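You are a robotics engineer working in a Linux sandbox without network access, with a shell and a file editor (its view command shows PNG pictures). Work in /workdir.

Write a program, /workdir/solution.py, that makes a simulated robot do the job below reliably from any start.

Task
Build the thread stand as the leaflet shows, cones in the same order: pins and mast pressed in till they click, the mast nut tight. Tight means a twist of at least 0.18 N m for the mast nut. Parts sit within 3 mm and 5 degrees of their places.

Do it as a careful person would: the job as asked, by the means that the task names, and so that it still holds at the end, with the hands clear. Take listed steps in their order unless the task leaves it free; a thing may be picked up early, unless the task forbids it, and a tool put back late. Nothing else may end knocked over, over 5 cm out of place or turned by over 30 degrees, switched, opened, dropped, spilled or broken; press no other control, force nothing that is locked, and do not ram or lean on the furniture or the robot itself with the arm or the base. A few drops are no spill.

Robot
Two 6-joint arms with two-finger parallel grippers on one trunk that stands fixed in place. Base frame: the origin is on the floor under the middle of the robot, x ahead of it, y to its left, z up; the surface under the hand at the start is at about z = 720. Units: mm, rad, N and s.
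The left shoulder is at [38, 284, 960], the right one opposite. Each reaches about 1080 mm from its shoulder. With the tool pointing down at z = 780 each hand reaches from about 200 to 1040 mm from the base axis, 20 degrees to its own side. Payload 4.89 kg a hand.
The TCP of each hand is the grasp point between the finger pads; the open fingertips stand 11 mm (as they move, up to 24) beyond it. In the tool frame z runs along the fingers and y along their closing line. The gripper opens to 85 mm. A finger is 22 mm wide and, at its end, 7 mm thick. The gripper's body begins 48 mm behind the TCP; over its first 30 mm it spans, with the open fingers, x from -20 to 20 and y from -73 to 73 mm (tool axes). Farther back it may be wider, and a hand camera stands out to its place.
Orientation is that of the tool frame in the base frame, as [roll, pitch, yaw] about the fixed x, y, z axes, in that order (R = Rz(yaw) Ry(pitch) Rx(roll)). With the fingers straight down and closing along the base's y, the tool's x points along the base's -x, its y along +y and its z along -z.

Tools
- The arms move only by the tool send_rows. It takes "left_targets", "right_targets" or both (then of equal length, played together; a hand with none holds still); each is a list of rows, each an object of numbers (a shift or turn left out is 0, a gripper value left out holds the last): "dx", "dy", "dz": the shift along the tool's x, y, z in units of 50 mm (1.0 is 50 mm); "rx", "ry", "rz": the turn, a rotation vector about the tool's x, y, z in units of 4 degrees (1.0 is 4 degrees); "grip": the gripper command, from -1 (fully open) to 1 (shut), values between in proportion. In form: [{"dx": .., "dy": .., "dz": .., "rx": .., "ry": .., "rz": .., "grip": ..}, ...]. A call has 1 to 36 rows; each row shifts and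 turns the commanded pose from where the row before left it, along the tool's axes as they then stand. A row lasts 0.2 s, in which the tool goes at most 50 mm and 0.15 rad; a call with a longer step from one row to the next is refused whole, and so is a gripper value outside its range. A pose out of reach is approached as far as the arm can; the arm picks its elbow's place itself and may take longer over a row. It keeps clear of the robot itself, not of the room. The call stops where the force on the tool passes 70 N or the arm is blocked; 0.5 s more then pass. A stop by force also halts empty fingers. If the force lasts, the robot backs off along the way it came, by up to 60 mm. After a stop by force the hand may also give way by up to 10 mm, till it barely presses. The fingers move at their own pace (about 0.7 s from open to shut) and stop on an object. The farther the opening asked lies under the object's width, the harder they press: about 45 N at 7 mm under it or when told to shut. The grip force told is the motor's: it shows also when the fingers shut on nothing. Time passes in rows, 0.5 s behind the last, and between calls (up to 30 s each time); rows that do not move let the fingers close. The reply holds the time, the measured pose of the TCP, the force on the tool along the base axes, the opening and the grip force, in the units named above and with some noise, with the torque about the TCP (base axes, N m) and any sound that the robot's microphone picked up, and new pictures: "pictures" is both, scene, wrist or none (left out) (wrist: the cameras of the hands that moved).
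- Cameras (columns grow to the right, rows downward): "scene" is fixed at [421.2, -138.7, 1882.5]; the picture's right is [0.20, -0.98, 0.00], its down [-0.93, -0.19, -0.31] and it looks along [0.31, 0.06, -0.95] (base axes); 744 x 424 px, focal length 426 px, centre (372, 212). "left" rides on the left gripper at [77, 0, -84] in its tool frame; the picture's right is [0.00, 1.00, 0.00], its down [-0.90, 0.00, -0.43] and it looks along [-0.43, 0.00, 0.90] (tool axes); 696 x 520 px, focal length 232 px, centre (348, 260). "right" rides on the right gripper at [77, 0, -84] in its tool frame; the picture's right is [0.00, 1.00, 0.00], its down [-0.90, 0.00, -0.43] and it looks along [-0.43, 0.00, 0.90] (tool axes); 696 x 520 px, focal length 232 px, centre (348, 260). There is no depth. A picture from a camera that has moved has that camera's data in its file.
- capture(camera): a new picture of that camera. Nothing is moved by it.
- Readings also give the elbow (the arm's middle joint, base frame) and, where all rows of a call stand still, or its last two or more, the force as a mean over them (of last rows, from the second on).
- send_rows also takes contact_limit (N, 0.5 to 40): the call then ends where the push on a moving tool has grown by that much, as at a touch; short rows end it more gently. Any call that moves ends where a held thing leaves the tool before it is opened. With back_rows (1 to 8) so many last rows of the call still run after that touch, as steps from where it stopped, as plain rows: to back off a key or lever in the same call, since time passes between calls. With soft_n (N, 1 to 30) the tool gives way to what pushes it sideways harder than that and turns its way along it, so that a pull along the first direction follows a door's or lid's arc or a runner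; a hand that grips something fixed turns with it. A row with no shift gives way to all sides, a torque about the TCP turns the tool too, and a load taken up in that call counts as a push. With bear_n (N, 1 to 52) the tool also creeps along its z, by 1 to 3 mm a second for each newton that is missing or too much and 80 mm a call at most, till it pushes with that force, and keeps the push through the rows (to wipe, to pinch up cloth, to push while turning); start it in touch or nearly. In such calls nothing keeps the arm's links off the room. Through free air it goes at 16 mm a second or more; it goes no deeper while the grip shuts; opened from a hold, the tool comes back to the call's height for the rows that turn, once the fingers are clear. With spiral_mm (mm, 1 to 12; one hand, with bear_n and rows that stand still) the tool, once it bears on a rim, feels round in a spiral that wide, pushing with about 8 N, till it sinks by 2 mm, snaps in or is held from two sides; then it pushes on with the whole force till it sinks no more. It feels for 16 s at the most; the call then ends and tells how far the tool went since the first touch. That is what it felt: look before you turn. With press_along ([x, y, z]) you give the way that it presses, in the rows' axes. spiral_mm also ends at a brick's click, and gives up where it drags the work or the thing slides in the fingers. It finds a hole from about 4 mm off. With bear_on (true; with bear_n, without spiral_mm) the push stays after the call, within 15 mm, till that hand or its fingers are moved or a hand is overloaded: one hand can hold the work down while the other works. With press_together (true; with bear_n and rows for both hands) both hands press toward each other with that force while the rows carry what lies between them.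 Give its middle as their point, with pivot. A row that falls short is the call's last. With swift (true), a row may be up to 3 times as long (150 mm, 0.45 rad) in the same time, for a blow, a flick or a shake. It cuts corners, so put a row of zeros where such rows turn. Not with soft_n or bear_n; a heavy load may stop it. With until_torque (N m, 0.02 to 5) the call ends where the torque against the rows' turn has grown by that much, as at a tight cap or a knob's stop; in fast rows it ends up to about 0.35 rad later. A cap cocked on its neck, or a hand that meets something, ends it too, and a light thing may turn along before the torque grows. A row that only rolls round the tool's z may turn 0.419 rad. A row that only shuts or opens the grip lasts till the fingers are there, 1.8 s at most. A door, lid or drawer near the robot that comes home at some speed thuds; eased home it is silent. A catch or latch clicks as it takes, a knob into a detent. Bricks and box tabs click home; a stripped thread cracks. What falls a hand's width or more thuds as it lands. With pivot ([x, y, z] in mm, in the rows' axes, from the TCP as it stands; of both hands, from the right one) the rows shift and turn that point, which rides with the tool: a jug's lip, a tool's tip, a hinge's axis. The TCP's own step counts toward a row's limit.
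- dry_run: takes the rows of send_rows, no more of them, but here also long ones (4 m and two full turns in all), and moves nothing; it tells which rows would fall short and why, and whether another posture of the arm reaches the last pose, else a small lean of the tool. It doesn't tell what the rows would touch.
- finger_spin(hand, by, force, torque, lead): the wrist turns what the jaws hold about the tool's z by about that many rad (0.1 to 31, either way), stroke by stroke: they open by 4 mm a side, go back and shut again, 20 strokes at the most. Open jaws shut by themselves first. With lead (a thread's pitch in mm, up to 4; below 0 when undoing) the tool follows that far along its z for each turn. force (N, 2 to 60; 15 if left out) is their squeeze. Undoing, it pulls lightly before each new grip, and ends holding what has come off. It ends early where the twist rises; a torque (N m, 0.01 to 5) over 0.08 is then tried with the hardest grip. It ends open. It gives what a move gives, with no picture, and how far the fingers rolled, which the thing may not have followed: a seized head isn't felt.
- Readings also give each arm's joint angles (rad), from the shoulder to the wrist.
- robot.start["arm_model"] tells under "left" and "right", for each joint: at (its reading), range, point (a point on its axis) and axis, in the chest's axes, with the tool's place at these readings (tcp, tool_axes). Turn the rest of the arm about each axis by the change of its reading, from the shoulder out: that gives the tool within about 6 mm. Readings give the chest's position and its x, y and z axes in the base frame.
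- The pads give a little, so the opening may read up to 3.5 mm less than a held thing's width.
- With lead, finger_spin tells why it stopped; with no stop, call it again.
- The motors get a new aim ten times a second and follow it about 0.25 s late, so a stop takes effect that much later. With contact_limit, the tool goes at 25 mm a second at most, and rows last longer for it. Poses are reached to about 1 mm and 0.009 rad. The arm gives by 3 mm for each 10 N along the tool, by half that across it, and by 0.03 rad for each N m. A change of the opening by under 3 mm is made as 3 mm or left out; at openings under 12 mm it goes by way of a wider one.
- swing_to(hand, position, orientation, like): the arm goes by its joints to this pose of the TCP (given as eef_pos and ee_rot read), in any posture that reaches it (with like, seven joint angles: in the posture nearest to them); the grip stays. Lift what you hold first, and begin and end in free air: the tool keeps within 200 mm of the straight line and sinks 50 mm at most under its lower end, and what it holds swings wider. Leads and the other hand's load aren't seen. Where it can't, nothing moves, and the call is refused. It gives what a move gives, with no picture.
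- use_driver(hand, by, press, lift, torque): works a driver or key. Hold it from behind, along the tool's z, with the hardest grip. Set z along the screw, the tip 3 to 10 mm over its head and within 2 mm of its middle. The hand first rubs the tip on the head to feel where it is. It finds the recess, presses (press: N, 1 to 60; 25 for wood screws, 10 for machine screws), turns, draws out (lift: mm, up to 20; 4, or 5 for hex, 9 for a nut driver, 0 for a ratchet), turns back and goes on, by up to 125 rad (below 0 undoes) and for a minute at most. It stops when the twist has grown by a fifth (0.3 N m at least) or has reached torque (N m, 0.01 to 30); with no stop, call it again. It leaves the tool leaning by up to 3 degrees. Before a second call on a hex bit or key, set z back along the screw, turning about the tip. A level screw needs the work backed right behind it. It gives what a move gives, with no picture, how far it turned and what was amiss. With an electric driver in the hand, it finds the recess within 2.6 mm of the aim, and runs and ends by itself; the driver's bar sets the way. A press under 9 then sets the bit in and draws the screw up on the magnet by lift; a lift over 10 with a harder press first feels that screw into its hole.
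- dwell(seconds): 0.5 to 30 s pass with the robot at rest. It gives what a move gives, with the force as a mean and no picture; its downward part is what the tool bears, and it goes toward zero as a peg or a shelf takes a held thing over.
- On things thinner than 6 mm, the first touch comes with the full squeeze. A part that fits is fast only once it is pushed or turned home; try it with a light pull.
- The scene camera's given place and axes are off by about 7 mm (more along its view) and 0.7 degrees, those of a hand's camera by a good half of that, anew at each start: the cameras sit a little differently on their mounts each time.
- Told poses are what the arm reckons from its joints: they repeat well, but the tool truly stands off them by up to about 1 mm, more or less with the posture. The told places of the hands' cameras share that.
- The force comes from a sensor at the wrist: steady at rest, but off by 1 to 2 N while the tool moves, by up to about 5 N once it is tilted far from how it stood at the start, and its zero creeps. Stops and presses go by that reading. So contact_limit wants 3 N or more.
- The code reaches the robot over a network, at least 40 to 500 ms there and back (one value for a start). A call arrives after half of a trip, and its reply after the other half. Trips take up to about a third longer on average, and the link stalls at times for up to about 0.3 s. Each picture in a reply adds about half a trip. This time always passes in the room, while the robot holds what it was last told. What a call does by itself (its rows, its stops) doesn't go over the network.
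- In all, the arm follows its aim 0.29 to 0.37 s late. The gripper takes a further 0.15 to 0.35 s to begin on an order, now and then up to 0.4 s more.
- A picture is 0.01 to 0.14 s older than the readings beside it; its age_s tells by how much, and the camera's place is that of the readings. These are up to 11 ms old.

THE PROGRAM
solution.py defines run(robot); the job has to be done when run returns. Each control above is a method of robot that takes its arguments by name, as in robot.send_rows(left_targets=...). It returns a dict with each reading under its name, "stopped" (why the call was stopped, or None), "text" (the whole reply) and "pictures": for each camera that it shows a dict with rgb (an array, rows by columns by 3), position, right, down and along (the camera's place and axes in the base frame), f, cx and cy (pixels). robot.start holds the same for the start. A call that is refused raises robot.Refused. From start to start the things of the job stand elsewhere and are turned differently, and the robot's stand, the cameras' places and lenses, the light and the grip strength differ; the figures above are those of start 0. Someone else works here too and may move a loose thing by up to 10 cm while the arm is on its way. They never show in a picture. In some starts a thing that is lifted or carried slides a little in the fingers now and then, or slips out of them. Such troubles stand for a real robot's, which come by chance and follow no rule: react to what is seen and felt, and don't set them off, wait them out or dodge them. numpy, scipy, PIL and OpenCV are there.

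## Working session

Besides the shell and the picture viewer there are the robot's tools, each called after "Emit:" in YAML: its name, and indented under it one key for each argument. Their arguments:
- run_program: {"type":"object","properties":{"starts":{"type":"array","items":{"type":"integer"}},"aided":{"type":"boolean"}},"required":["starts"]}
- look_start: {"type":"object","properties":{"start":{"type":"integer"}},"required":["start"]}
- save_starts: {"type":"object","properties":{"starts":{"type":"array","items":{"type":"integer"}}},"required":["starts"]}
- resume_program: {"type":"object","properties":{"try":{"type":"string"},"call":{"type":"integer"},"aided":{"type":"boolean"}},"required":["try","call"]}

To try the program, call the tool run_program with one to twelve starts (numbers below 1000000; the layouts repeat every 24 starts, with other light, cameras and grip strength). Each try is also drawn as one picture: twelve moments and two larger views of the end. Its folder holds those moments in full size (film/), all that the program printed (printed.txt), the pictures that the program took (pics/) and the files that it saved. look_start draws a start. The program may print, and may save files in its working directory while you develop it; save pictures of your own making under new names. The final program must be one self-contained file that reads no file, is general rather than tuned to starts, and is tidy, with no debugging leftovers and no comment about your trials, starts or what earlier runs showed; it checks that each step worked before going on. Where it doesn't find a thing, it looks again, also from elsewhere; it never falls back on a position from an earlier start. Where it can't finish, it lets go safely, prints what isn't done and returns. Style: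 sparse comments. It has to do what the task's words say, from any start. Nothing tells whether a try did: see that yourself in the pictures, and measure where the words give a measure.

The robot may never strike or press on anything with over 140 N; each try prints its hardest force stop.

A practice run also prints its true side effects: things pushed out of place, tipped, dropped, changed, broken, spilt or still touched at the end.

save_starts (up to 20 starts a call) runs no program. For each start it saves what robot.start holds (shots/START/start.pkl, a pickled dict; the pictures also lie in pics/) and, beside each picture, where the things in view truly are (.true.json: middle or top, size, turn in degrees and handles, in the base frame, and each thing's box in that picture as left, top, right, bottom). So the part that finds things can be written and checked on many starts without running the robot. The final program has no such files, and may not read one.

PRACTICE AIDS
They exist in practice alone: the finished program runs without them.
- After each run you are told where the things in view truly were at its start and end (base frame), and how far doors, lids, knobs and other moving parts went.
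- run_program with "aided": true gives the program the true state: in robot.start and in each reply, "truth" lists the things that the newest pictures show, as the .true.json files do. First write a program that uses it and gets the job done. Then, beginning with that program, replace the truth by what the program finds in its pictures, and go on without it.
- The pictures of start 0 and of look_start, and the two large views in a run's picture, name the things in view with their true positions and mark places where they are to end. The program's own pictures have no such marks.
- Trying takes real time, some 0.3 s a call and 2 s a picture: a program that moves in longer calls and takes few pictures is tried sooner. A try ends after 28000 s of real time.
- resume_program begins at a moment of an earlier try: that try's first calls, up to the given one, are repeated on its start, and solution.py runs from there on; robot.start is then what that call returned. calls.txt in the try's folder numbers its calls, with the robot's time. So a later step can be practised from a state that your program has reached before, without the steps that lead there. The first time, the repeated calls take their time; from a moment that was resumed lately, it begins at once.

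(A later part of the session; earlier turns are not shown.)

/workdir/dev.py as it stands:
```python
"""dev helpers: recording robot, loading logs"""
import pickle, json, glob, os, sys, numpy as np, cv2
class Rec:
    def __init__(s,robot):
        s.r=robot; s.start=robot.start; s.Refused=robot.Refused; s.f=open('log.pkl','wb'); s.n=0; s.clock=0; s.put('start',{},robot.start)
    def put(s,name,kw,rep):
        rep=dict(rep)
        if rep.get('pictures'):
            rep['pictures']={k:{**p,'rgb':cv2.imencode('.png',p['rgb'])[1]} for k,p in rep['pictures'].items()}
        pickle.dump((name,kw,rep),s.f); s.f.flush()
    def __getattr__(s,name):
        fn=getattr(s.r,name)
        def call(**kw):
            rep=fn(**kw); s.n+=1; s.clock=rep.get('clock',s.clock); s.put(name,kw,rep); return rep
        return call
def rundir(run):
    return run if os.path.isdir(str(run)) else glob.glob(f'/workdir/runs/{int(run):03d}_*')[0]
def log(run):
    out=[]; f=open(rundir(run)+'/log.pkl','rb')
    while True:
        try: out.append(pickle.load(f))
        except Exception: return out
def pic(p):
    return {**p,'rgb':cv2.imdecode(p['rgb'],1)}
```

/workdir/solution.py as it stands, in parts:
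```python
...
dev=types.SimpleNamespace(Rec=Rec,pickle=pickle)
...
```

```bash
cd /workdir; python - <<'E'
import dev,numpy as np,glob
L=dev.log('/workdir/runs/025_start143')
for i in (565,566,567): print(i,L[i][1],L[i][2]['text'][:900] if i==566 else L[i][2]['right_eef_pos'])
W=[]
for f in glob.glob('/workdir/runs/0[12][0459]*/notes.txt'):
    for l in open(f):
        if ' grasp pad' in l: w=l.split(); W.append((float(w[4]),float(w[5])))
W=np.array(W); print(len(W),np.percentile(W,[0,5,25,50,75,95,100],axis=0).round(1).T)
E
grep -h "grasp pad" runs/025_start13[237]/notes.txt runs/025_start141/notes.txt; cat rp1.log
```

```text
565 {'right_targets': [{'dx': 0.04828199296519324, 'dy': -0.010761215890273268, 'dz': 0.2961145655235836, 'rx': 0.019666243062725356, 'ry': -1.9878673874295078e-16, 'rz': 0.11153280674181819}]} [626.4, -130.5, 802.4]
566 {'right_targets': [{'dx': 0.09550649771681158, 'dy': -7.632783294297952e-18, 'dz': 0.5416442641567145, 'rx': 0.0, 'ry': 0.0, 'rz': 0.0}, {'dx': 0.09550649771681158, 'dy': -7.632783294297952e-18, 'dz': 0.5416442641567145, 'rx': 0.0, 'ry': 0.0, 'rz': 0.0}], 'contact_limit': 6} clock: 1177.5
left_eef_pos: [482.1, 600.2, 1090.4]
left_ee_rot: [3.14, 0.002, 3.136]
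left_ft_force: [-0.3, 0.7, 1.3]
left_wrist_torque: [-0.08, -0.08, 0.0]
left_grip_width: 42.0
left_gripper_force: 0.0
left_joint angles: [-0.7, -0.119, 0.0, 1.817, 1.702, 1.571, -0.705]
left_elbow: [25.8, 382.1, 1382.2]
right_eef_pos: [625.0, -130.2, 747.0]
right_ee_rot: [-3.129, 0.164, 2.356]
right_ft_force: [0.0, -0.3, -0.1]
right_wrist_torque: [0.04, -0.01, 0.0]
right_grip_width: 42.5
right_gripper_force: 0.0
right_joint angles: [0.319, 0.689, 0.0, 1.785, 2.538, 1.723, 1.101]
right_elbow: [314.9, -328.1, 1287.9]
right joints allow a turn about the tool's z of: [1.92, -4.014]
chest position: [-0.1, -0.1, 960.2]
chest axes: [[1.0, 0.0, 0.0], [0.0, 1.0, 0.0], [0.0, 0.0, 1.0]]
567 {'right_targets': [{'dx': -0.12155372436685109, 'dy': 9.714451465470119e-18, 'dz': -0.6893654271085456, 'rx': 0.0, 'ry': 0.0, 'rz': 0.0}, {'dx': -0.12155372436685109, 'dy': 9.714451465470119e-18, 'dz': -0.6893654271085456, 'rx': 0.0, 'ry': 0.0, 'rz': 0.0}]} [626.4, -129.8, 816.6]
282 t495 grasp pad 49.20 5.60 [0.8 0.  2.3]
299 t521 grasp pad 49.50 4.00 [ 0.   0.2 -0.2]
320 t554 grasp pad 47.20 7.00 [ 0.1 -0.2  1.5]
339 t585 grasp pad 46.90 7.20 [-0.8  0.2  2.9]
399 t688 grasp pad 48.50 4.80 [ 0.2 -0.4  2.2]
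155 t265 grasp pad 49.10 4.40 [0.4 0.2 1.2]
174 t294 grasp pad 48.90 3.80 [0.  0.  1.7]
191 t324 grasp pad 49.60 3.90 [-0.4 -0.3  1.8]
253 t434 grasp pad 49.60 3.80 [ 0.3 -0.3  3.1]
267 t458 grasp pad 49.60 3.80 [ 0.7 -0.5  2.6]
287 t487 grasp pad 49.10 3.60 [ 0.4 -0.5  2.1]
165 t271 grasp pad 49.30 2.80 [-0.8  0.   2. ]
186 t301 grasp pad 49.30 3.80 [-0.5  0.2  3.1]
206 t329 grasp pad 49.30 3.90 [-0.9  0.   2.9]
228 t361 grasp pad 48.70 3.90 [-0.9  0.8  1. ]
159 t274 grasp pad 49.70 3.50 [-0.2 -0.4  2.2]
180 t304 grasp pad 49.20 3.10 [-0.3 -0.9  2.1]
201 t337 grasp pad 48.70 3.10 [ 0.2 -0.6  2. ]
220 t368 grasp pad 49.70 3.70 [ 0.1 -0.4  0.5]Traceback (most recent call last):
  File "<stdin>", line 7, in <module>
ValueError: could not convert string to float: 'right'
```

```bash
cd /workdir && cat build.py && wc -l src/* && cat src/a_motion.py && cat rp1.log | tail -5; ls cases | tail -20
```

```text
import glob,sys
src=''.join(open(f).read() for f in sorted(glob.glob('/workdir/src/[a-y]_*.py')))
if 'final' in sys.argv:
    src=''.join(l for l in src.splitlines(True) if '#DEV' not in l)
else:
    if len(sys.argv)>1: src+="\n\nimport sys\nsys.path.insert(0,'/workdir')\nimport dev\n"
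    else:
        d=open('/workdir/dev.py').read()
        src+="\n\nimport pickle, types\n"+d[d.index('class Rec'):d.index('def rundir')]+"dev=types.SimpleNamespace(Rec=Rec,pickle=pickle)\n"
    src+='''
np.set_printoptions(suppress=True,precision=1,linewidth=250)
def note(*a):
    f=lambda x: f'{x:.2f}' if isinstance(x,float) else str(x)
    open('notes.txt','a').write(f'{REC.n} t{REC.clock:.0f} '+' '.join(map(f,a))+'\\n')
'''
    for a in sys.argv[1:]: src+=open(a).read()
open('/workdir/solution.py','w').write(src)
  196 src/a_motion.py
  229 src/b_shapes.py
  278 src/c_vision.py
  221 src/d_find.py
  394 src/e_plan.py
  661 src/f_job.py
 1979 total
"""Builds the thread stand: pins, pads, holders, cones, mast, guide, nut."""
import copy
import itertools
from dataclasses import dataclass, field
from functools import cached_property

import cv2
import numpy as np
from scipy.ndimage import gaussian_filter1d, map_coordinates
from scipy.optimize import least_squares
from scipy.sparse import coo_matrix
from scipy.sparse.csgraph import dijkstra
from scipy.spatial.transform import Rotation

UP = np.array([0.0, 0.0, 1.0])
norm = np.linalg.norm


class Trouble(Exception):
    """A step did not work out; the message says what was seen or felt."""


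def unit(v):
    return v / np.maximum(norm(v, axis=-1, keepdims=True), 1e-9)


def wrap(angle, period=2 * np.pi):
    return (angle + period / 2) % period - period / 2


def spin(yaw):
    c, s = np.cos(yaw), np.sin(yaw)
    return np.array([[c, -s, 0], [s, c, 0], [0, 0, 1.0]])


def pitched(angle):
    c, s = np.cos(angle), np.sin(angle)
    return np.array([[c, 0, s], [0, 1.0, 0], [-s, 0, c]])


def step_up(value, low, high):
    return np.clip((value - low) / (high - low), 0, 1)


def apart(a, b):
    """The distance seen from above."""
    return norm(a[..., :2] - b[..., :2], axis=-1)


def heading(yaw):
    return np.stack([np.cos(yaw), np.sin(yaw), 0 * yaw], -1)


# ---------------------------------------------------------------- arms
# A pose is [x, y, z, yaw, tilt]. The jaws always close along a level line;
# tilt swings the fingers about that line, towards the heading yaw.

SHOULDER, OFFSET, UPPER, FORE, WRIST, HAND = (60, 420, 960), 134, 425, 392, 100, 242
MAX_STRETCH, MAX_ROLL = 814, np.radians(171)
CAMERA = np.array([77.0, 0, -84])


def tool_axes(q):
    ahead, tilt = heading(q[..., 3]), q[..., 4:5]
    x = -ahead * np.cos(tilt) - UP * np.sin(tilt)
    z = ahead * np.sin(tilt) - UP * np.cos(tilt)
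    return np.stack([x, np.cross(z, x), z], -1)


def between(a, b, step=45.0, turn=0.13):
    """The poses after a, up to b."""
    d = b - a
    n = max(1, int(np.ceil(max(norm(d[:3]) / step, norm(d[3:]) / turn))))
    return a + d * np.arange(1, n + 1)[:, None] / n


def moved(q, shift):
    return q + np.r_[shift, 0, 0]


def withdrawn(q, distance):
    back = -tool_axes(q)[..., 2]
    return q + distance * np.concatenate([back, 0 * back[..., :2]], -1)


class Arm:
    def __init__(self, robot, side):
        self.robot, self.side = robot, side
        self.sign = 1 if side == "left" else -1
        self.shoulder = np.array(SHOULDER) * [1.0, self.sign, 1]
        self.camera_fix, self.table = np.zeros(6), None  # as calibrated; the table's level as this arm sees it
        self.table_colour = np.full(3, 140.0)
        self.held, self.hold = None, None  # the load in the tool's frame, and how it is held
        self.shut_width, self.clicked = 0.0, False
        self.read(robot.start)
        self.sync()
        self.idle_force = self.force

    def read(self, reply):
        self.reply = reply
        get = lambda name: np.array(reply[f"{self.side}_{name}"], float)
        self.p, self.R = get("eef_pos"), Rotation.from_euler("xyz", get("ee_rot")).as_matrix()
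        self.force, self.torque = get("ft_force"), get("wrist_torque")
        self.width, self.squeeze = float(get("grip_width")), float(get("gripper_force"))
        self.clicked |= "snap" in str(reply.get("heard"))
        pan, *_, roll = -self.sign * get("joint angles")
        yaw = np.arctan2(-self.R[0, 1], self.R[1, 1])
        tilt = np.arctan2(-self.R[2, 0], -self.R[2, 2])
        self.q = np.r_[self.p, pan - roll + wrap(yaw - pan + roll), tilt]
        return reply

    def sync(self):
        self.aim, self.aim_axes = self.q.copy(), self.R

    def links(self, q):
        """Joint places for poses q, with how far the arm is stretched and the wrist rolled."""
        axes = tool_axes(q)
        x, z = axes[..., 0], axes[..., 2]
        wrist = q[..., :3] - HAND * z
        d = wrist - self.shoulder
        radius = np.maximum(norm(d[..., :2], axis=-1), OFFSET)
        pan = np.arctan2(d[..., 1], d[..., 0]) + self.sign * np.arcsin(OFFSET / radius)
        out, left = heading(pan), heading(pan + np.pi / 2)
        link = unit(np.cross(z, left))
        bend = wrist - WRIST * link
        a, b = ((bend - self.shoulder) * out).sum(-1), bend[..., 2] - self.shoulder[2]
        stretch = np.hypot(a, b)
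        cosine = (UPPER ** 2 + stretch ** 2 - FORE ** 2) / (2 * UPPER * stretch)
        rise = np.arctan2(b, a) + np.arccos(np.clip(cosine, -1, 1))
        elbow = self.shoulder + UPPER * (out * np.cos(rise)[..., None] + UP * np.sin(rise)[..., None])
        roll = np.arctan2((np.cross(-link, x) * z).sum(-1), (-link * x).sum(-1))
        roll = pan - q[..., 3] + wrap(roll - pan + q[..., 3])
        ok = (stretch < MAX_STRETCH) & (a > 220) & (abs(roll) < MAX_ROLL)
        ok &= abs((z * left).sum(-1)) < 0.8
        return dict(axes=axes, wrist=wrist, bend=bend, elbow=elbow, link=link,
                    outward=left * self.sign, stretch=stretch, roll=roll, ok=ok)

    def load(self):
        return self.held.carried(self.p, self.R)

    def gripping(self):
        return self.width > self.shut_width - 3 and self.squeeze > 1.2

    def bearing(self, point):
        d = np.asarray(point)[:2] - self.shoulder[:2]
        return np.arctan2(d[1], d[0])

    def rows(self, poses):
        rows = []
        for q in poses:
            axes = tool_axes(q)
            shift = self.aim_axes.T @ (q[:3] - self.aim[:3]) / 50
            turn = Rotation.from_matrix(self.aim_axes.T @ axes).as_rotvec(degrees=True) / 4
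            rows.append(dict(zip(("dx", "dy", "dz", "rx", "ry", "rz"), map(float, np.r_[shift, turn]))))
            self.aim, self.aim_axes = q.copy(), axes
        return rows

    def send(self, rows, **options):
        reply = self.read(self.robot.send_rows(**{f"{self.side}_targets": rows}, **options))
        if reply["stopped"]:
            self.sync()
        return reply["stopped"]

    def follow(self, *corners, step=45.0, **options):
        """Goes through the corners; returns why it was stopped, or None."""
        corners = [self.aim, *corners]
        poses = np.concatenate([between(a, b, step) for a, b in zip(corners, corners[1:])])
        for start in range(0, len(poses), 36):
            if self.send(self.rows(poses[start:start + 36]), **options):
                return self.reply["stopped"]

    def wait(self, seconds=0.5):
        self.read(self.robot.dwell(seconds=seconds))

    def jaws(self, width):
        """Sends the fingers to the width and waits till they rest."""
        opening = width > self.width
        self.send([{"grip": 1 - width / 42.5}])
        for _ in range(4):
            before = self.width
            if opening and before > width - 2.5:
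                break
            self.wait()
            if abs(self.width - before) < 0.5:
                break

    def settle(self, target, point=np.zeros(3), within=0.45):
        """Brings a point that rides with the tool (tool axes) over the target."""
        for _ in range(4):
            miss = (target - self.p - self.R @ point) * [1, 1, 0]
            if norm(miss) < within:
                break
            self.follow(moved(self.aim, miss if norm(miss) > 1.5 else 0.7 * miss))

    def picture(self):
        return self.robot.capture(camera=self.side)["pictures"][self.side]
019_start90.pkl
019_start95.pkl
020_start100.pkl
020_start101.pkl
020_start102.pkl
020_start103.pkl
020_start104.pkl
020_start106.pkl
020_start108.pkl
020_start112.pkl
020_start113.pkl
020_start117.pkl
020_start99.pkl
024_start120.pkl
024_start122.pkl
024_start123.pkl
024_start124.pkl
024_start126.pkl
024_start128.pkl
024_start130.pkl
```

```bash
cd /workdir && cat src/b_shapes.py src/c_vision.py
```

```text
# ---------------------------------------------------------------- the kit
# Sizes in mm. A part's frame has its origin under its middle, z up, y along its length.

LIGHT, DARK = (0.3, 0.3, 0.3), (-0.3, -0.3, -0.3)
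RED, WARM, COLD, ANY = (0.7, -0.7, 0), (0.7, 0, -0.7), (-0.7, 0, 0.7), (0, 0, 0)
CIRCLE = heading(np.arange(36) * np.pi / 18)
SQUARE = np.array([[1, -1, 0], [1, 1, 0], [-1, 1, 0], [-1, -1, 0.0]])


def disc(z, r, y=0):
    return CIRCLE * r + [0, y, z]


def oblong(z, half_x, half_y):
    return SQUARE * [half_x, half_y, 0] + [0, 0, z]


class Round:
    def __init__(self, z0, z1, r0, r1=None):
        self.z, self.r = (z0, z1), (r0, r1 or r0)
        self.low, self.high = disc(z0, self.r[0]), disc(z1, self.r[1])

    def beside(self, p):
        return np.hypot(p[..., 0], p[..., 1]) - self.r[1]

    def distance(self, p):
        side = np.hypot(p[..., 0], p[..., 1]) - np.interp(p[..., 2], self.z, self.r)
        end = np.maximum(self.z[0] - p[..., 2], p[..., 2] - self.z[1])
        return np.hypot(np.maximum(side, 0), np.maximum(end, 0)) + np.minimum(np.maximum(side, end), 0)


class Block:
    def __init__(self, z0, z1, half_x, half_y):
        self.middle, self.half = UP * (z0 + z1) / 2, np.array([half_x, half_y, (z1 - z0) / 2])
        self.low, self.high, self.z_top = oblong(z0, half_x, half_y), oblong(z1, half_x, half_y), z1

    def beside(self, p):
        return (abs(p) - self.half)[..., :2].max(-1)

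    def distance(self, p):
        d = abs(p - self.middle) - self.half
        return norm(np.maximum(d, 0), axis=-1) + np.minimum(d.max(-1), 0)


class Tent:
    """The leaflet with its prop; the printed face rises from the y axis."""

    def __init__(self, half_y, depth, height):
        self.half_y, self.depth, self.height = half_y, depth, height
        self.low = oblong(0, depth / 2, half_y) + [depth / 2, 0, 0]
        self.high = oblong(height, 1, half_y) + [depth, 0, 0]

    def distance(self, p):
        face = (p[..., 2] * self.depth - p[..., 0] * self.height) / np.hypot(self.depth, self.height)
        d = np.stack([face, abs(p[..., 1]) - self.half_y, p[..., 2] - self.height], -1)
        return norm(np.maximum(d, 0), axis=-1) + np.minimum(d.max(-1), 0)


@dataclass(eq=False)
class Kind:
    name: str
    pieces: list
    outline: tuple = None  # how the part's colour differs from what lies around it
    marks: list = field(default_factory=list)  # anticlockwise flat loops, with how inside differs from outside
    round: bool = True
    postures: tuple = ()  # in which it can come to rest, its length along x

    @property
    def height(self):
        return self.pieces[-1].high[0, 2]

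    @cached_property
    def skin(self):
        """Points all over the surface."""
        points = []
        for piece in self.pieces:
            for share in np.linspace(0, 1, 2 + int((piece.high[0, 2] - piece.low[0, 2]) / 14)):
                loop = (piece.low + share * (piece.high - piece.low))[::3 if isinstance(piece, Round) else 1]
                for a, b in zip(loop, np.roll(loop, -1, 0)):
                    points += list(np.linspace(a, b, 1 + int(norm(b - a) / 16), endpoint=False))
        for r in np.arange(7, self.pieces[0].low[0, 0] - 5, 10) if self.round else ():
            points += list(disc(0, r)[::4])
        return np.array(points)

    @cached_property
    def radius(self):
        return norm(self.skin, axis=1).max()


PLACES = (135, 55, -55, -135)
RACK_PINS, RACK_MAST, RACK_FLOOR = (95, 50, 5, -40), -90, 6
CONE_ORDER = ("brown", "blue", "yellow", "white")
STANDING, LYING, INVERTED = pitched(0), pitched(np.pi / 2), pitched(np.pi)
ACROSS = np.pi / 2

BASE = Kind("base", [Block(0, 18, 42, 175), Block(18, 44, 13, 17)], round=False, marks=[
    (oblong(18, 42, 175), LIGHT), (oblong(44, 6.7, 10.7), DARK), *[(disc(18, 6, y), DARK) for y in PLACES]])
RACK = Kind("rack", [Block(0, 40, 30, 120)], WARM, round=False, marks=[
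    (disc(39, 11.2, RACK_MAST), DARK), *[(disc(39, 5.8, y), DARK) for y in RACK_PINS]])
BOARD = Kind("pad board", [Block(0, 4, 79, 79)], round=False)
PEDESTAL = Kind("pedestal", [Round(0, 18, 12)])
CRADLE = Kind("cradle", [Block(0, 4, 19, 88)], round=False)
TRESTLE = Kind("trestle", [Block(0, 18, 19, 7)], round=False)
LEAFLET = Kind("leaflet", [Tent(210, 152, 263)], round=False, marks=[
    (np.array([[0, 210, 0], [0, -210, 0], [152, -210, 263], [152, 210, 263.0]]), LIGHT)])
FLAT = (BASE, RACK, BOARD, PEDESTAL, CRADLE, TRESTLE)

PIN = Kind("pin", [Round(0, 86, 5), Round(86, 90, 5, 3.5)], ANY, postures=(LYING,))
PAD = Kind("pad", [Round(0, 7, 28)], DARK, [(disc(7, 7), ANY)], postures=(STANDING,))
HOLDER = Kind("holder", [Round(0, 24, 21, 18.5), Round(24, 40, 12)], RED, [(disc(40, 5.5), DARK)],
              postures=(STANDING, LYING, INVERTED))
CONE = Kind("cone", [Round(0, 9, 27), Round(9, 98, 29.3, 20.8), Round(98, 115, 14.9, 14.2)], ANY,
            [(disc(116, 10.8), DARK)], postures=(STANDING, LYING))
COLLAR = Block(210, 215, 8.5, 12.5)
MAST = Kind("mast", [Block(0, 210, 5, 9), COLLAR, Block(215, 224, 5, 9), Round(224, 236, 3)], ANY,
            [(np.r_[COLLAR.low[[i - 1, i]], COLLAR.high[[i, i - 1]]], DARK) for i in range(4)],
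            round=False, postures=(LYING, LYING @ spin(ACROSS)))
GUIDE = Kind("guide", [Block(0, 10, 11, 148)], marks=[(disc(10, 7, y), LIGHT) for y in PLACES],
             round=False, postures=(spin(ACROSS),))
NUT = Kind("nut", [Round(0, 3, 9), Round(4, 15.2, 13.6)], WARM, [(disc(16, 3.1), DARK), (disc(0, 4)[::-1], DARK)],
           postures=(STANDING, LYING, INVERTED))
PARTS, PRESSED = (PIN, PAD, HOLDER, CONE, MAST, GUIDE, NUT), (PIN, MAST)

FINGERTIPS = Kind("fingertips", [Block(0, 8, 1, 1)], round=False)
EYELET = Kind("eyelet", [], marks=[(disc(0, 7), LIGHT)])
PIN_TOP = Kind("pin", [Round(70, 86, 5), Round(86, 90, 5, 3.5)], ANY, [(disc(90, 3.5), ANY)])
SOCKET = Kind("socket", [], marks=[(oblong(44, 6.7, 10.7), DARK), (oblong(44, 13, 17), ANY)], round=False)


@dataclass(eq=False)
class Thing:
    kind: Kind
    p: np.ndarray
    R: np.ndarray = field(default_factory=lambda: np.eye(3))
    colour: str = ""
    on: "Thing" = None  # what carries it
    mounted: bool = False

    def __str__(self):
        return f"{self.colour} {self.kind.name}".strip()

    @property
    def yaw(self):
        return np.arctan2(-self.R[0, 1], self.R[1, 1])

    @property
    def axis(self):
        return self.R[:, 2]

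    @property
    def upright(self):
        return self.axis[2] > 0.98

    @property
    def middle(self):
        return self.at(0, 0, self.kind.height / 2)

    @property
    def skin(self):
        return self.to_world(self.kind.skin)

    @property
    def lengthwise(self):
        """The yaw along which it is longest."""
        x, y = np.linalg.svd(self.skin[:, :2] - self.skin[:, :2].mean(0), full_matrices=False)[2][0]
        return np.arctan2(y, x)

    def shifted(self, shift):
        return Thing(self.kind, self.p + shift, self.R, self.colour)

    def at(self, *local):
        return self.p + self.R @ np.array(local, float)

    def to_world(self, points):
        return points @ self.R.T + self.p

    def carried(self, p, R):
        return Thing(self.kind, p + R @ self.p, R @ self.R, self.colour)

    def seen_from(self, p, R):
        return self.carried(-R.T @ p, R.T)

    def distance(self, points):
        local = (points - self.p) @ self.R
        return np.min([piece.distance(local) for piece in self.kind.pieces], 0)


def mismatch(a, b):
    """How far the farthest point of one thing is from its place in the other; half turns of bars don't count."""
    if a.kind.round:
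        return max(norm(a.p - b.p), norm(a.middle - b.middle), 0.5 * a.kind.radius * norm(a.axis - b.axis))
    return norm(a.p - b.p) + 100 * (abs(wrap(a.yaw - b.yaw, np.pi)) + norm(a.axis - b.axis))


def needs_standing(part):
    return not part.upright and part.kind not in PRESSED


def fingertip(width):
    """How far the fingertips stand beyond the TCP."""
    return np.sqrt(57 ** 2 - (width / 2 - 6) ** 2) - 32.5


def hand_hulls(width):
    gap, tip = width / 2, fingertip(width)
    finger = list(itertools.product((-11.5, 11.5), (gap, gap + 13), (tip - 40, tip)))
    linkage = [(s * x, y, z) for s in (-1, 1) for x, y, z in (
        (15, gap, tip - 38), (15, gap + 33, tip - 42), (20, 73, -90), (20, 5, -76), (20, gap - 1, tip - 48))]
    palm = list(itertools.product((-20, 20), (-30, 30), (-90, -48)))
    return [np.array(palm)] + [np.array(h) * [1, s, 1] for h in (finger, linkage) for s in (-1, 1)]


def finger_points(width, opening):
    """The outline of the fingertips, from shut on this width to open."""
    tip = fingertip(width)
    return np.array([(x, s * y, tip - h) for x in (-11, 0, 11) for h, back in ((0, 7), (6, 12), (15, 12), (24, 12))
                     for y in (width / 2 + 3, opening / 2 + back) for s in (-1, 1)])


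def hand_spheres(width):
    gap, tip = width / 2, fingertip(width)
    finger = [(x, gap + y, tip - h, r) for x in (-6, 6) for y, h, r in ((4, 4.5, 5), (5.5, 14, 6.5), (5.5, 25, 6.5))]
    side = finger + [(0, gap + 8, tip - 36, 13), (0, gap + 18, tip - 48, 16), (0, 54, -68, 20), (0, 54, -88, 20),
                     (0, 27, -68, 20)]
    rest = [(0, 0, -68, 20), (0, 0, -92, 24), (-38, 0, -98, 24), (80, 0, -100, 22), (52, 0, -112, 16),
            *[(0, 0, -h, 42) for h in (132, 165, 200, 240, 268)]]
    return np.array([(x, s * y, z, r) for s in (-1, 1) for x, y, z, r in side] + rest, float)


# ---------------------------------------------------------------- seeing

class View:
    """A hand camera's picture, with the hand itself masked out."""

    def __init__(self, picture, arm):
        self.arm, self.tool, self.width = arm, (arm.p, arm.R), arm.width
        self.load = hulls_of(arm.load()) if arm.held else []
        self.rgb = picture["rgb"].astype(np.float32)
        u, _, v = np.linalg.svd(np.array([picture[k] for k in ("right", "down", "along")], float))
        self.told = np.array(picture["position"], float), u @ v
        self.f, self.centre = picture["f"], np.array([picture["cx"], picture["cy"]]) - 0.5
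        self.fresh = 1.0
        self.refresh()

    def correct(self, fix):
        eye, axes = self.told
        self.eye, self.axes = eye + fix[:3] @ axes, Rotation.from_rotvec(fix[3:] / 100).as_matrix() @ axes

    def refresh(self):
        self.correct(self.arm.camera_fix)
        p, R = self.tool
        fingers = self.cover([h @ R.T + p for h in hand_hulls(self.width)], 3 if self.arm.table else 20)
        self.hand = fingers | self.cover(self.load, 5)

    def project(self, points):
        d = (points - self.eye) @ self.axes.T
        return self.centre + self.f * d[..., :2] / np.maximum(d[..., 2:], 1.0)

    def rays(self, pixels):
        xy = (pixels - self.centre) / self.f
        return unit(np.concatenate([xy, np.ones_like(xy[..., :1])], -1) @ self.axes)

    def cover(self, hulls, grow=0):
        mask = np.zeros(self.rgb.shape[:2], np.uint8)
        for points in hulls:
            if ((points - self.eye) @ self.axes[2]).min() > 5:
                cv2.fillConvexPoly(mask, cv2.convexHull(self.project(points).round().astype(np.int32)), 1)
        if grow:
            mask = cv2.dilate(mask, np.ones((2 * abs(grow) + 1,) * 2, np.uint8))
        return mask > 0

    def shows(self, points, hidden=None):
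        hidden = self.hand if hidden is None else hidden
        u, v = np.moveaxis(self.project(points).round().astype(int), -1, 0)
        height, width = hidden.shape
        inside = (u > 3) & (u < width - 4) & (v > 3) & (v < height - 4) & ((points - self.eye) @ self.axes[2] > 20)
        return inside & ~hidden[v.clip(0, height - 1), u.clip(0, width - 1)]

    def sample(self, image, points):
        pixels = self.project(points).astype(np.float32)
        return cv2.remap(image, pixels[..., 0], pixels[..., 1], cv2.INTER_LINEAR)

    def tones(self):
        """Lightness, redness and yellowness, as log ratios to the table top."""
        r, g, b = np.moveaxis(np.log((self.rgb + 6) / (self.arm.table_colour + 6)), -1, 0).astype(np.float32)
        return g, r - g, g - b

    def news(self, earlier, gone, known):
        """This view, weighted by how it differs from an earlier one, or else from its own background."""
        now = np.log(self.rgb + 10)
        then = np.log(cv2.medianBlur(self.rgb.astype(np.uint8), 101) + np.float32(10))
        if earlier:
            pixels = np.dstack(np.indices(self.hand.shape)[::-1])
            old = np.log(earlier.sample(earlier.rgb, self.eye + 450 * self.rays(pixels)) + 10)
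            same = ~(self.hand | earlier.hand | self.cover(hulls_of(*gone), 5))
            then[same] = old[same] + np.median(now[same] - old[same], 0)
        view = copy.copy(self)
        change = np.maximum(now - cv2.dilate(then, None), cv2.erode(then, None) - now).max(2)
        view.fresh, view.hand = step_up(change, 0.05, 0.2), self.hand | self.cover(hulls_of(*known), 2)
        return view


def hulls_of(*things):
    return [thing.to_world(np.r_[piece.low, piece.high]) for thing in things for piece in thing.kind.pieces]


def outline_edges(piece, eye):
    low, high = piece.low, piece.high
    next_low, next_high = np.roll(low, -1, 0), np.roll(high, -1, 0)
    facing = (np.cross(next_low - low, high - low) * (eye - low)).sum(1) > 0
    top, bottom, sides = facing != (eye[2] > high[0, 2]), facing != (eye[2] < low[0, 2]), facing != np.roll(facing, 1)
    sides &= isinstance(piece, Round) or high[0, 2] - low[0, 2] > 50
    return np.r_[high[top], low[bottom], low[sides]], np.r_[next_high[top], next_low[bottom], high[sides]]


def edge_points(view, thing, hidden):
    """Points on the edges that the view should show: place, direction, inner side and contrast."""
    kind, eye = thing.kind, (view.eye - thing.p) @ thing.R
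    loops = [(loop, np.roll(loop, -1, 0), loop.mean(0), contrast, hidden)
             for loop, contrast in kind.marks if unit(eye - loop[0]) @ unit(np.cross(*np.diff(loop[:3], axis=0))) > 0.25]
    if kind.outline is not None:
        hulls = hulls_of(thing)
        for i, piece in enumerate(kind.pieces):
            behind = hidden | view.cover(hulls[:i] + hulls[i + 1:], 1)
            loops.append((*outline_edges(piece, eye), np.r_[piece.low, piece.high].mean(0), kind.outline, behind))
    found = [np.zeros((0, 4, 3))]
    for starts, ends, middle, contrast, mask in loops:
        for a, b in zip(starts, ends):
            length = norm(b - a)
            n = int(np.clip(length / 3, 1, 24))
            rim = 0.1 if length > 50 else 0.15
            points = a + (b - a) * (rim + (1 - 2 * rim) * (np.arange(n)[:, None] + 0.5) / n)
            points = points[view.shows(thing.to_world(points), mask)]
            found.append(np.stack(np.broadcast_arrays(points, (b - a) / length, middle, contrast), 1))
    return np.concatenate(found)


def find_edges(view, thing, edges, reach):
    """Where the picture has these edges, within reach pixels of the thing's present pose."""
    points, along, middles, contrast = np.moveaxis(edges, 1, 0)
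    pixels = view.project(thing.to_world(points))
    across = unit(view.project(thing.to_world(points + 0.1 * along)) - pixels)[:, ::-1] * [1, -1]
    across *= np.sign((across * (pixels - view.project(thing.to_world(middles)))).sum(1))[:, None]
    steps = np.arange(-reach - 2, reach + 2.01, 0.25)
    line = (pixels[:, None] + across[:, None] * steps[:, None]).astype(np.float32)
    colours = cv2.remap(view.rgb, line[..., 0], line[..., 1], cv2.INTER_CUBIC, borderMode=cv2.BORDER_REPLICATE)
    fall = -4 * gaussian_filter1d(colours * (140 / view.arm.table_colour), 2.5, axis=1, order=1)[:, 7:-7]
    strength = np.where(contrast.any(1)[:, None], (fall * contrast[:, None]).sum(2), norm(fall, axis=2) / 1.7)
    steps, inner = steps[8:-8], strength[:, 1:-1]
    peaks = (inner >= strength[:, :-2]) & (inner > strength[:, 2:]) & (inner > 2.0)
    merit = np.where(peaks, inner * (1 - 0.5 * (steps / reach) ** 2), 0)
    i, k = np.arange(len(edges)), merit.argmax(1)
    a, b, c = strength[i, k], strength[i, k + 1], strength[i, k + 2]
    offset = steps[k] + 0.125 * (a - c) / np.minimum(a - 2 * b + c, -1e-6)
    ok = peaks.any(1)
    return points[ok], (pixels + across * offset[:, None])[ok], across[ok], b[ok]


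def on_table(thing, x):
    """Free to slide and, where that shows, to turn."""
    turn = x[2] / 100 * (not (thing.kind.round and abs(thing.axis[2]) > 0.98))
    return Thing(thing.kind, thing.p + [x[0], x[1], 0], spin(turn) @ thing.R, thing.colour)


def in_space(thing, x):
    turn = Rotation.from_rotvec(thing.R @ (x[3:] * [1, 1, not thing.kind.round]) / 100).as_matrix()
    return thing.carried(thing.middle - turn @ thing.middle + x[:3], turn)


def fit(views, thing, reaches=(6, 4, 2.5, 1.5), free=on_table, leeway=(20, 20, 20), blockers=(), strict=False):
    """Fits the thing's edges to the views; returns it with the share of its edges that match.

    If strict, faint edges count less, and so do edges that all face one way, as the table's own do."""
    x, leeway = np.zeros(len(leeway)), np.array(leeway, float)
    hidden = [v.hand | v.cover(hulls_of(*blockers), 2) for v in views]
    for reach in reaches:
        now = free(thing, x)
        sought = [(v, edge_points(v, now, h)) for v, h in zip(views, hidden)]
        found = [(v, *find_edges(v, now, e, reach)) for v, e in sought if len(e)]
        total = sum(len(e) for _, e in sought)
        if sum(len(f[1]) for f in found) < 8:
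            return thing, 0.0

        def misses(y):
            trial = free(thing, y)
            return np.concatenate([((v.project(trial.to_world(p)) - q) * n).sum(1) for v, p, q, n, _ in found])

        strength = np.concatenate([f[4] for f in found])
        weights = np.sqrt(np.minimum(strength / 10, 1))
        x = least_squares(lambda y: np.r_[misses(y) * weights, 0.3 * y / leeway], x,
                          loss="cauchy", f_scale=0.3 * reach, max_nfev=25).x
    thing, match = free(thing, x), 0.0
    for view, points, pixels, across, strength in found:
        points = thing.to_world(points)
        close = abs(((view.project(points) - pixels) * across).sum(1)) < 0.5 + 0.7 * view.f / norm(points - view.eye, axis=1)
        votes = close * np.minimum(strength / (12 if strict else 5), 1)
        match += votes.sum() - strict * 0.7 * norm(votes @ across)
    return thing, match / max(total, 60 if strict else 16)


class Plan:
    """The table from above, on a grid."""

    def __init__(self, middle=(760, 0), half=(440, 780), cell=2.0):
        self.cell = cell
        x, y = (np.arange(m - h, m + h, cell) for m, h in zip(middle, half))
        self.xy = np.stack(np.meshgrid(x, y, indexing="ij"), -1)

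    def level(self, z):
        return np.dstack([self.xy, np.full(self.xy.shape[:2], z)])

    def blend(self, views, feature, z, match=None):
        """A feature of the pictures laid on the level z and averaged; steep, near views count most."""
        points, total, weights = self.level(z), 0, 1e-9
        for view in views:
            image = view.sample((feature(*view.tones()) * view.fresh).astype(np.float32), points)
            weight = view.shows(points).astype(np.float32)
            if match is not None:
                image = likeness(image, match)
                weight = cv2.erode(weight, np.ones(match.shape, np.uint8), borderValue=0)
            weight *= ((view.eye[2] - z) / norm(points - view.eye, axis=-1)) ** 3
            total, weights = total + image * weight, weights + weight
        return (total / weights).astype(np.float32)

    def stencil(self, reach, pattern, yaw=0.0):
        steps = np.arange(-(reach // self.cell), reach // self.cell + 1) * self.cell
        x, y = np.meshgrid(steps, steps, indexing="ij")
        c, s = np.cos(yaw), np.sin(yaw)
        return cv2.GaussianBlur(pattern(c * x + s * y, c * y - s * x).astype(np.float32), (3, 3), 0.6)

    def contrast(self, image, reach, inside, around, yaw=0.0):
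        a, b = self.stencil(reach, inside, yaw), self.stencil(reach, around, yaw)
        return cv2.filter2D(image, -1, a / a.sum() - b / b.sum(), borderType=cv2.BORDER_CONSTANT)

    def best_turns(self, image, reach, inside, around, degrees):
        """For each cell, the greatest contrast and the yaw that gives it."""
        scores = np.array([self.contrast(image, reach, inside, around, yaw) for yaw in np.radians(degrees)])
        return scores.max(0), np.radians(degrees)[scores.argmax(0)]

    def peaks(self, score, least, spacing, most=8):
        score = score.copy()
        for _ in range(most):
            cell = np.unravel_index(score.argmax(), score.shape)
            if score[cell] < least:
                return
            yield self.xy[cell], cell
            score[norm(self.xy - self.xy[cell], axis=-1) < spacing] = -1


def likeness(image, pattern):
    """Correlation with the pattern; faint texture scores low."""
    size, pattern = pattern.shape, (pattern - pattern.mean()) / pattern.std()
    spread = cv2.blur(image * image, size) - cv2.blur(image, size) ** 2
    return cv2.filter2D(image, -1, pattern / pattern.size) / np.sqrt(np.maximum(spread, 0) + 0.08 ** 2)


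def lightness(light, red, yellow):
    return np.exp(light)


def find_guide(views, plan, z):
    """The guide, by the row of its four eyelets; z is the level of its underside."""
    ring = plan.stencil(10, lambda x, y: (np.hypot(x, y) > 3) & (np.hypot(x, y) < 7.3))
    best, guide = 0.5, None
    for view in views:
        score = plan.blend([view], lightness, z + 10, ring)
        for a, b in itertools.combinations([xy for xy, _ in plan.peaks(score, 0.4, 30, 12)], 2):
            if abs(norm(a - b) - 270) < 12:
                row = (a + b) / 2 + np.array(PLACES)[:, None] * unit(a - b)
                merit = np.mean([score[norm(plan.xy - p, axis=-1) < 6].max(initial=0) for p in row])
                if merit > best:
                    yaw = wrap(np.arctan2(*(a - b)[::-1]) - np.pi / 2, np.pi)
                    best, guide = merit, Thing(GUIDE, np.r_[(a + b) / 2, z], spin(yaw))
    return guide


def eyelet(view, guess):
    """The pixel of the eyelet that lies near the guess, or None."""
    plan = Plan(guess[:2], (34, 34), 1.0)
    ring = plan.stencil(10, lambda x, y: (np.hypot(x, y) > 3) & (np.hypot(x, y) < 7.3))
    for xy, _ in plan.peaks(plan.blend([view], lightness, guess[2], ring), 0.6, 30, 1):
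        ring, match = fit([view], Thing(EYELET, np.r_[xy, guess[2]]), (2.5, 1.5, 1.5))
        if match > 0.8:
            return view.project(ring.p)


def calibrate(views, guide):
    """Finds how the camera truly sits on the hand, and the level of the guide's eyelets."""
    marks = np.array([guide.at(0, y, 10) for y in PLACES])
    seen = [(view, k, eyelet(view, marks[k])) for view in views for k in range(4)]
    seen = [s for s in seen if s[2] is not None]
    if len(seen) < 10:
        raise Trouble("too few of the guide's eyelets were seen to check a hand camera")

    def misses(x):
        for view in views:
            view.correct(x[:6])
        trial = on_table(guide, x[6:9])
        pixels = [view.project(trial.at(0, PLACES[k], 10 + x[9])) - pixel for view, k, pixel in seen]
        return np.concatenate(pixels + [0.01 * x])

    result = least_squares(misses, np.zeros(10), loss="soft_l1", f_scale=0.3)
    if np.median(abs(result.fun)) > 0.5:
        raise Trouble("the views of the guide do not agree")
    return result.x[:6], marks[0, 2] + result.x[9]
```

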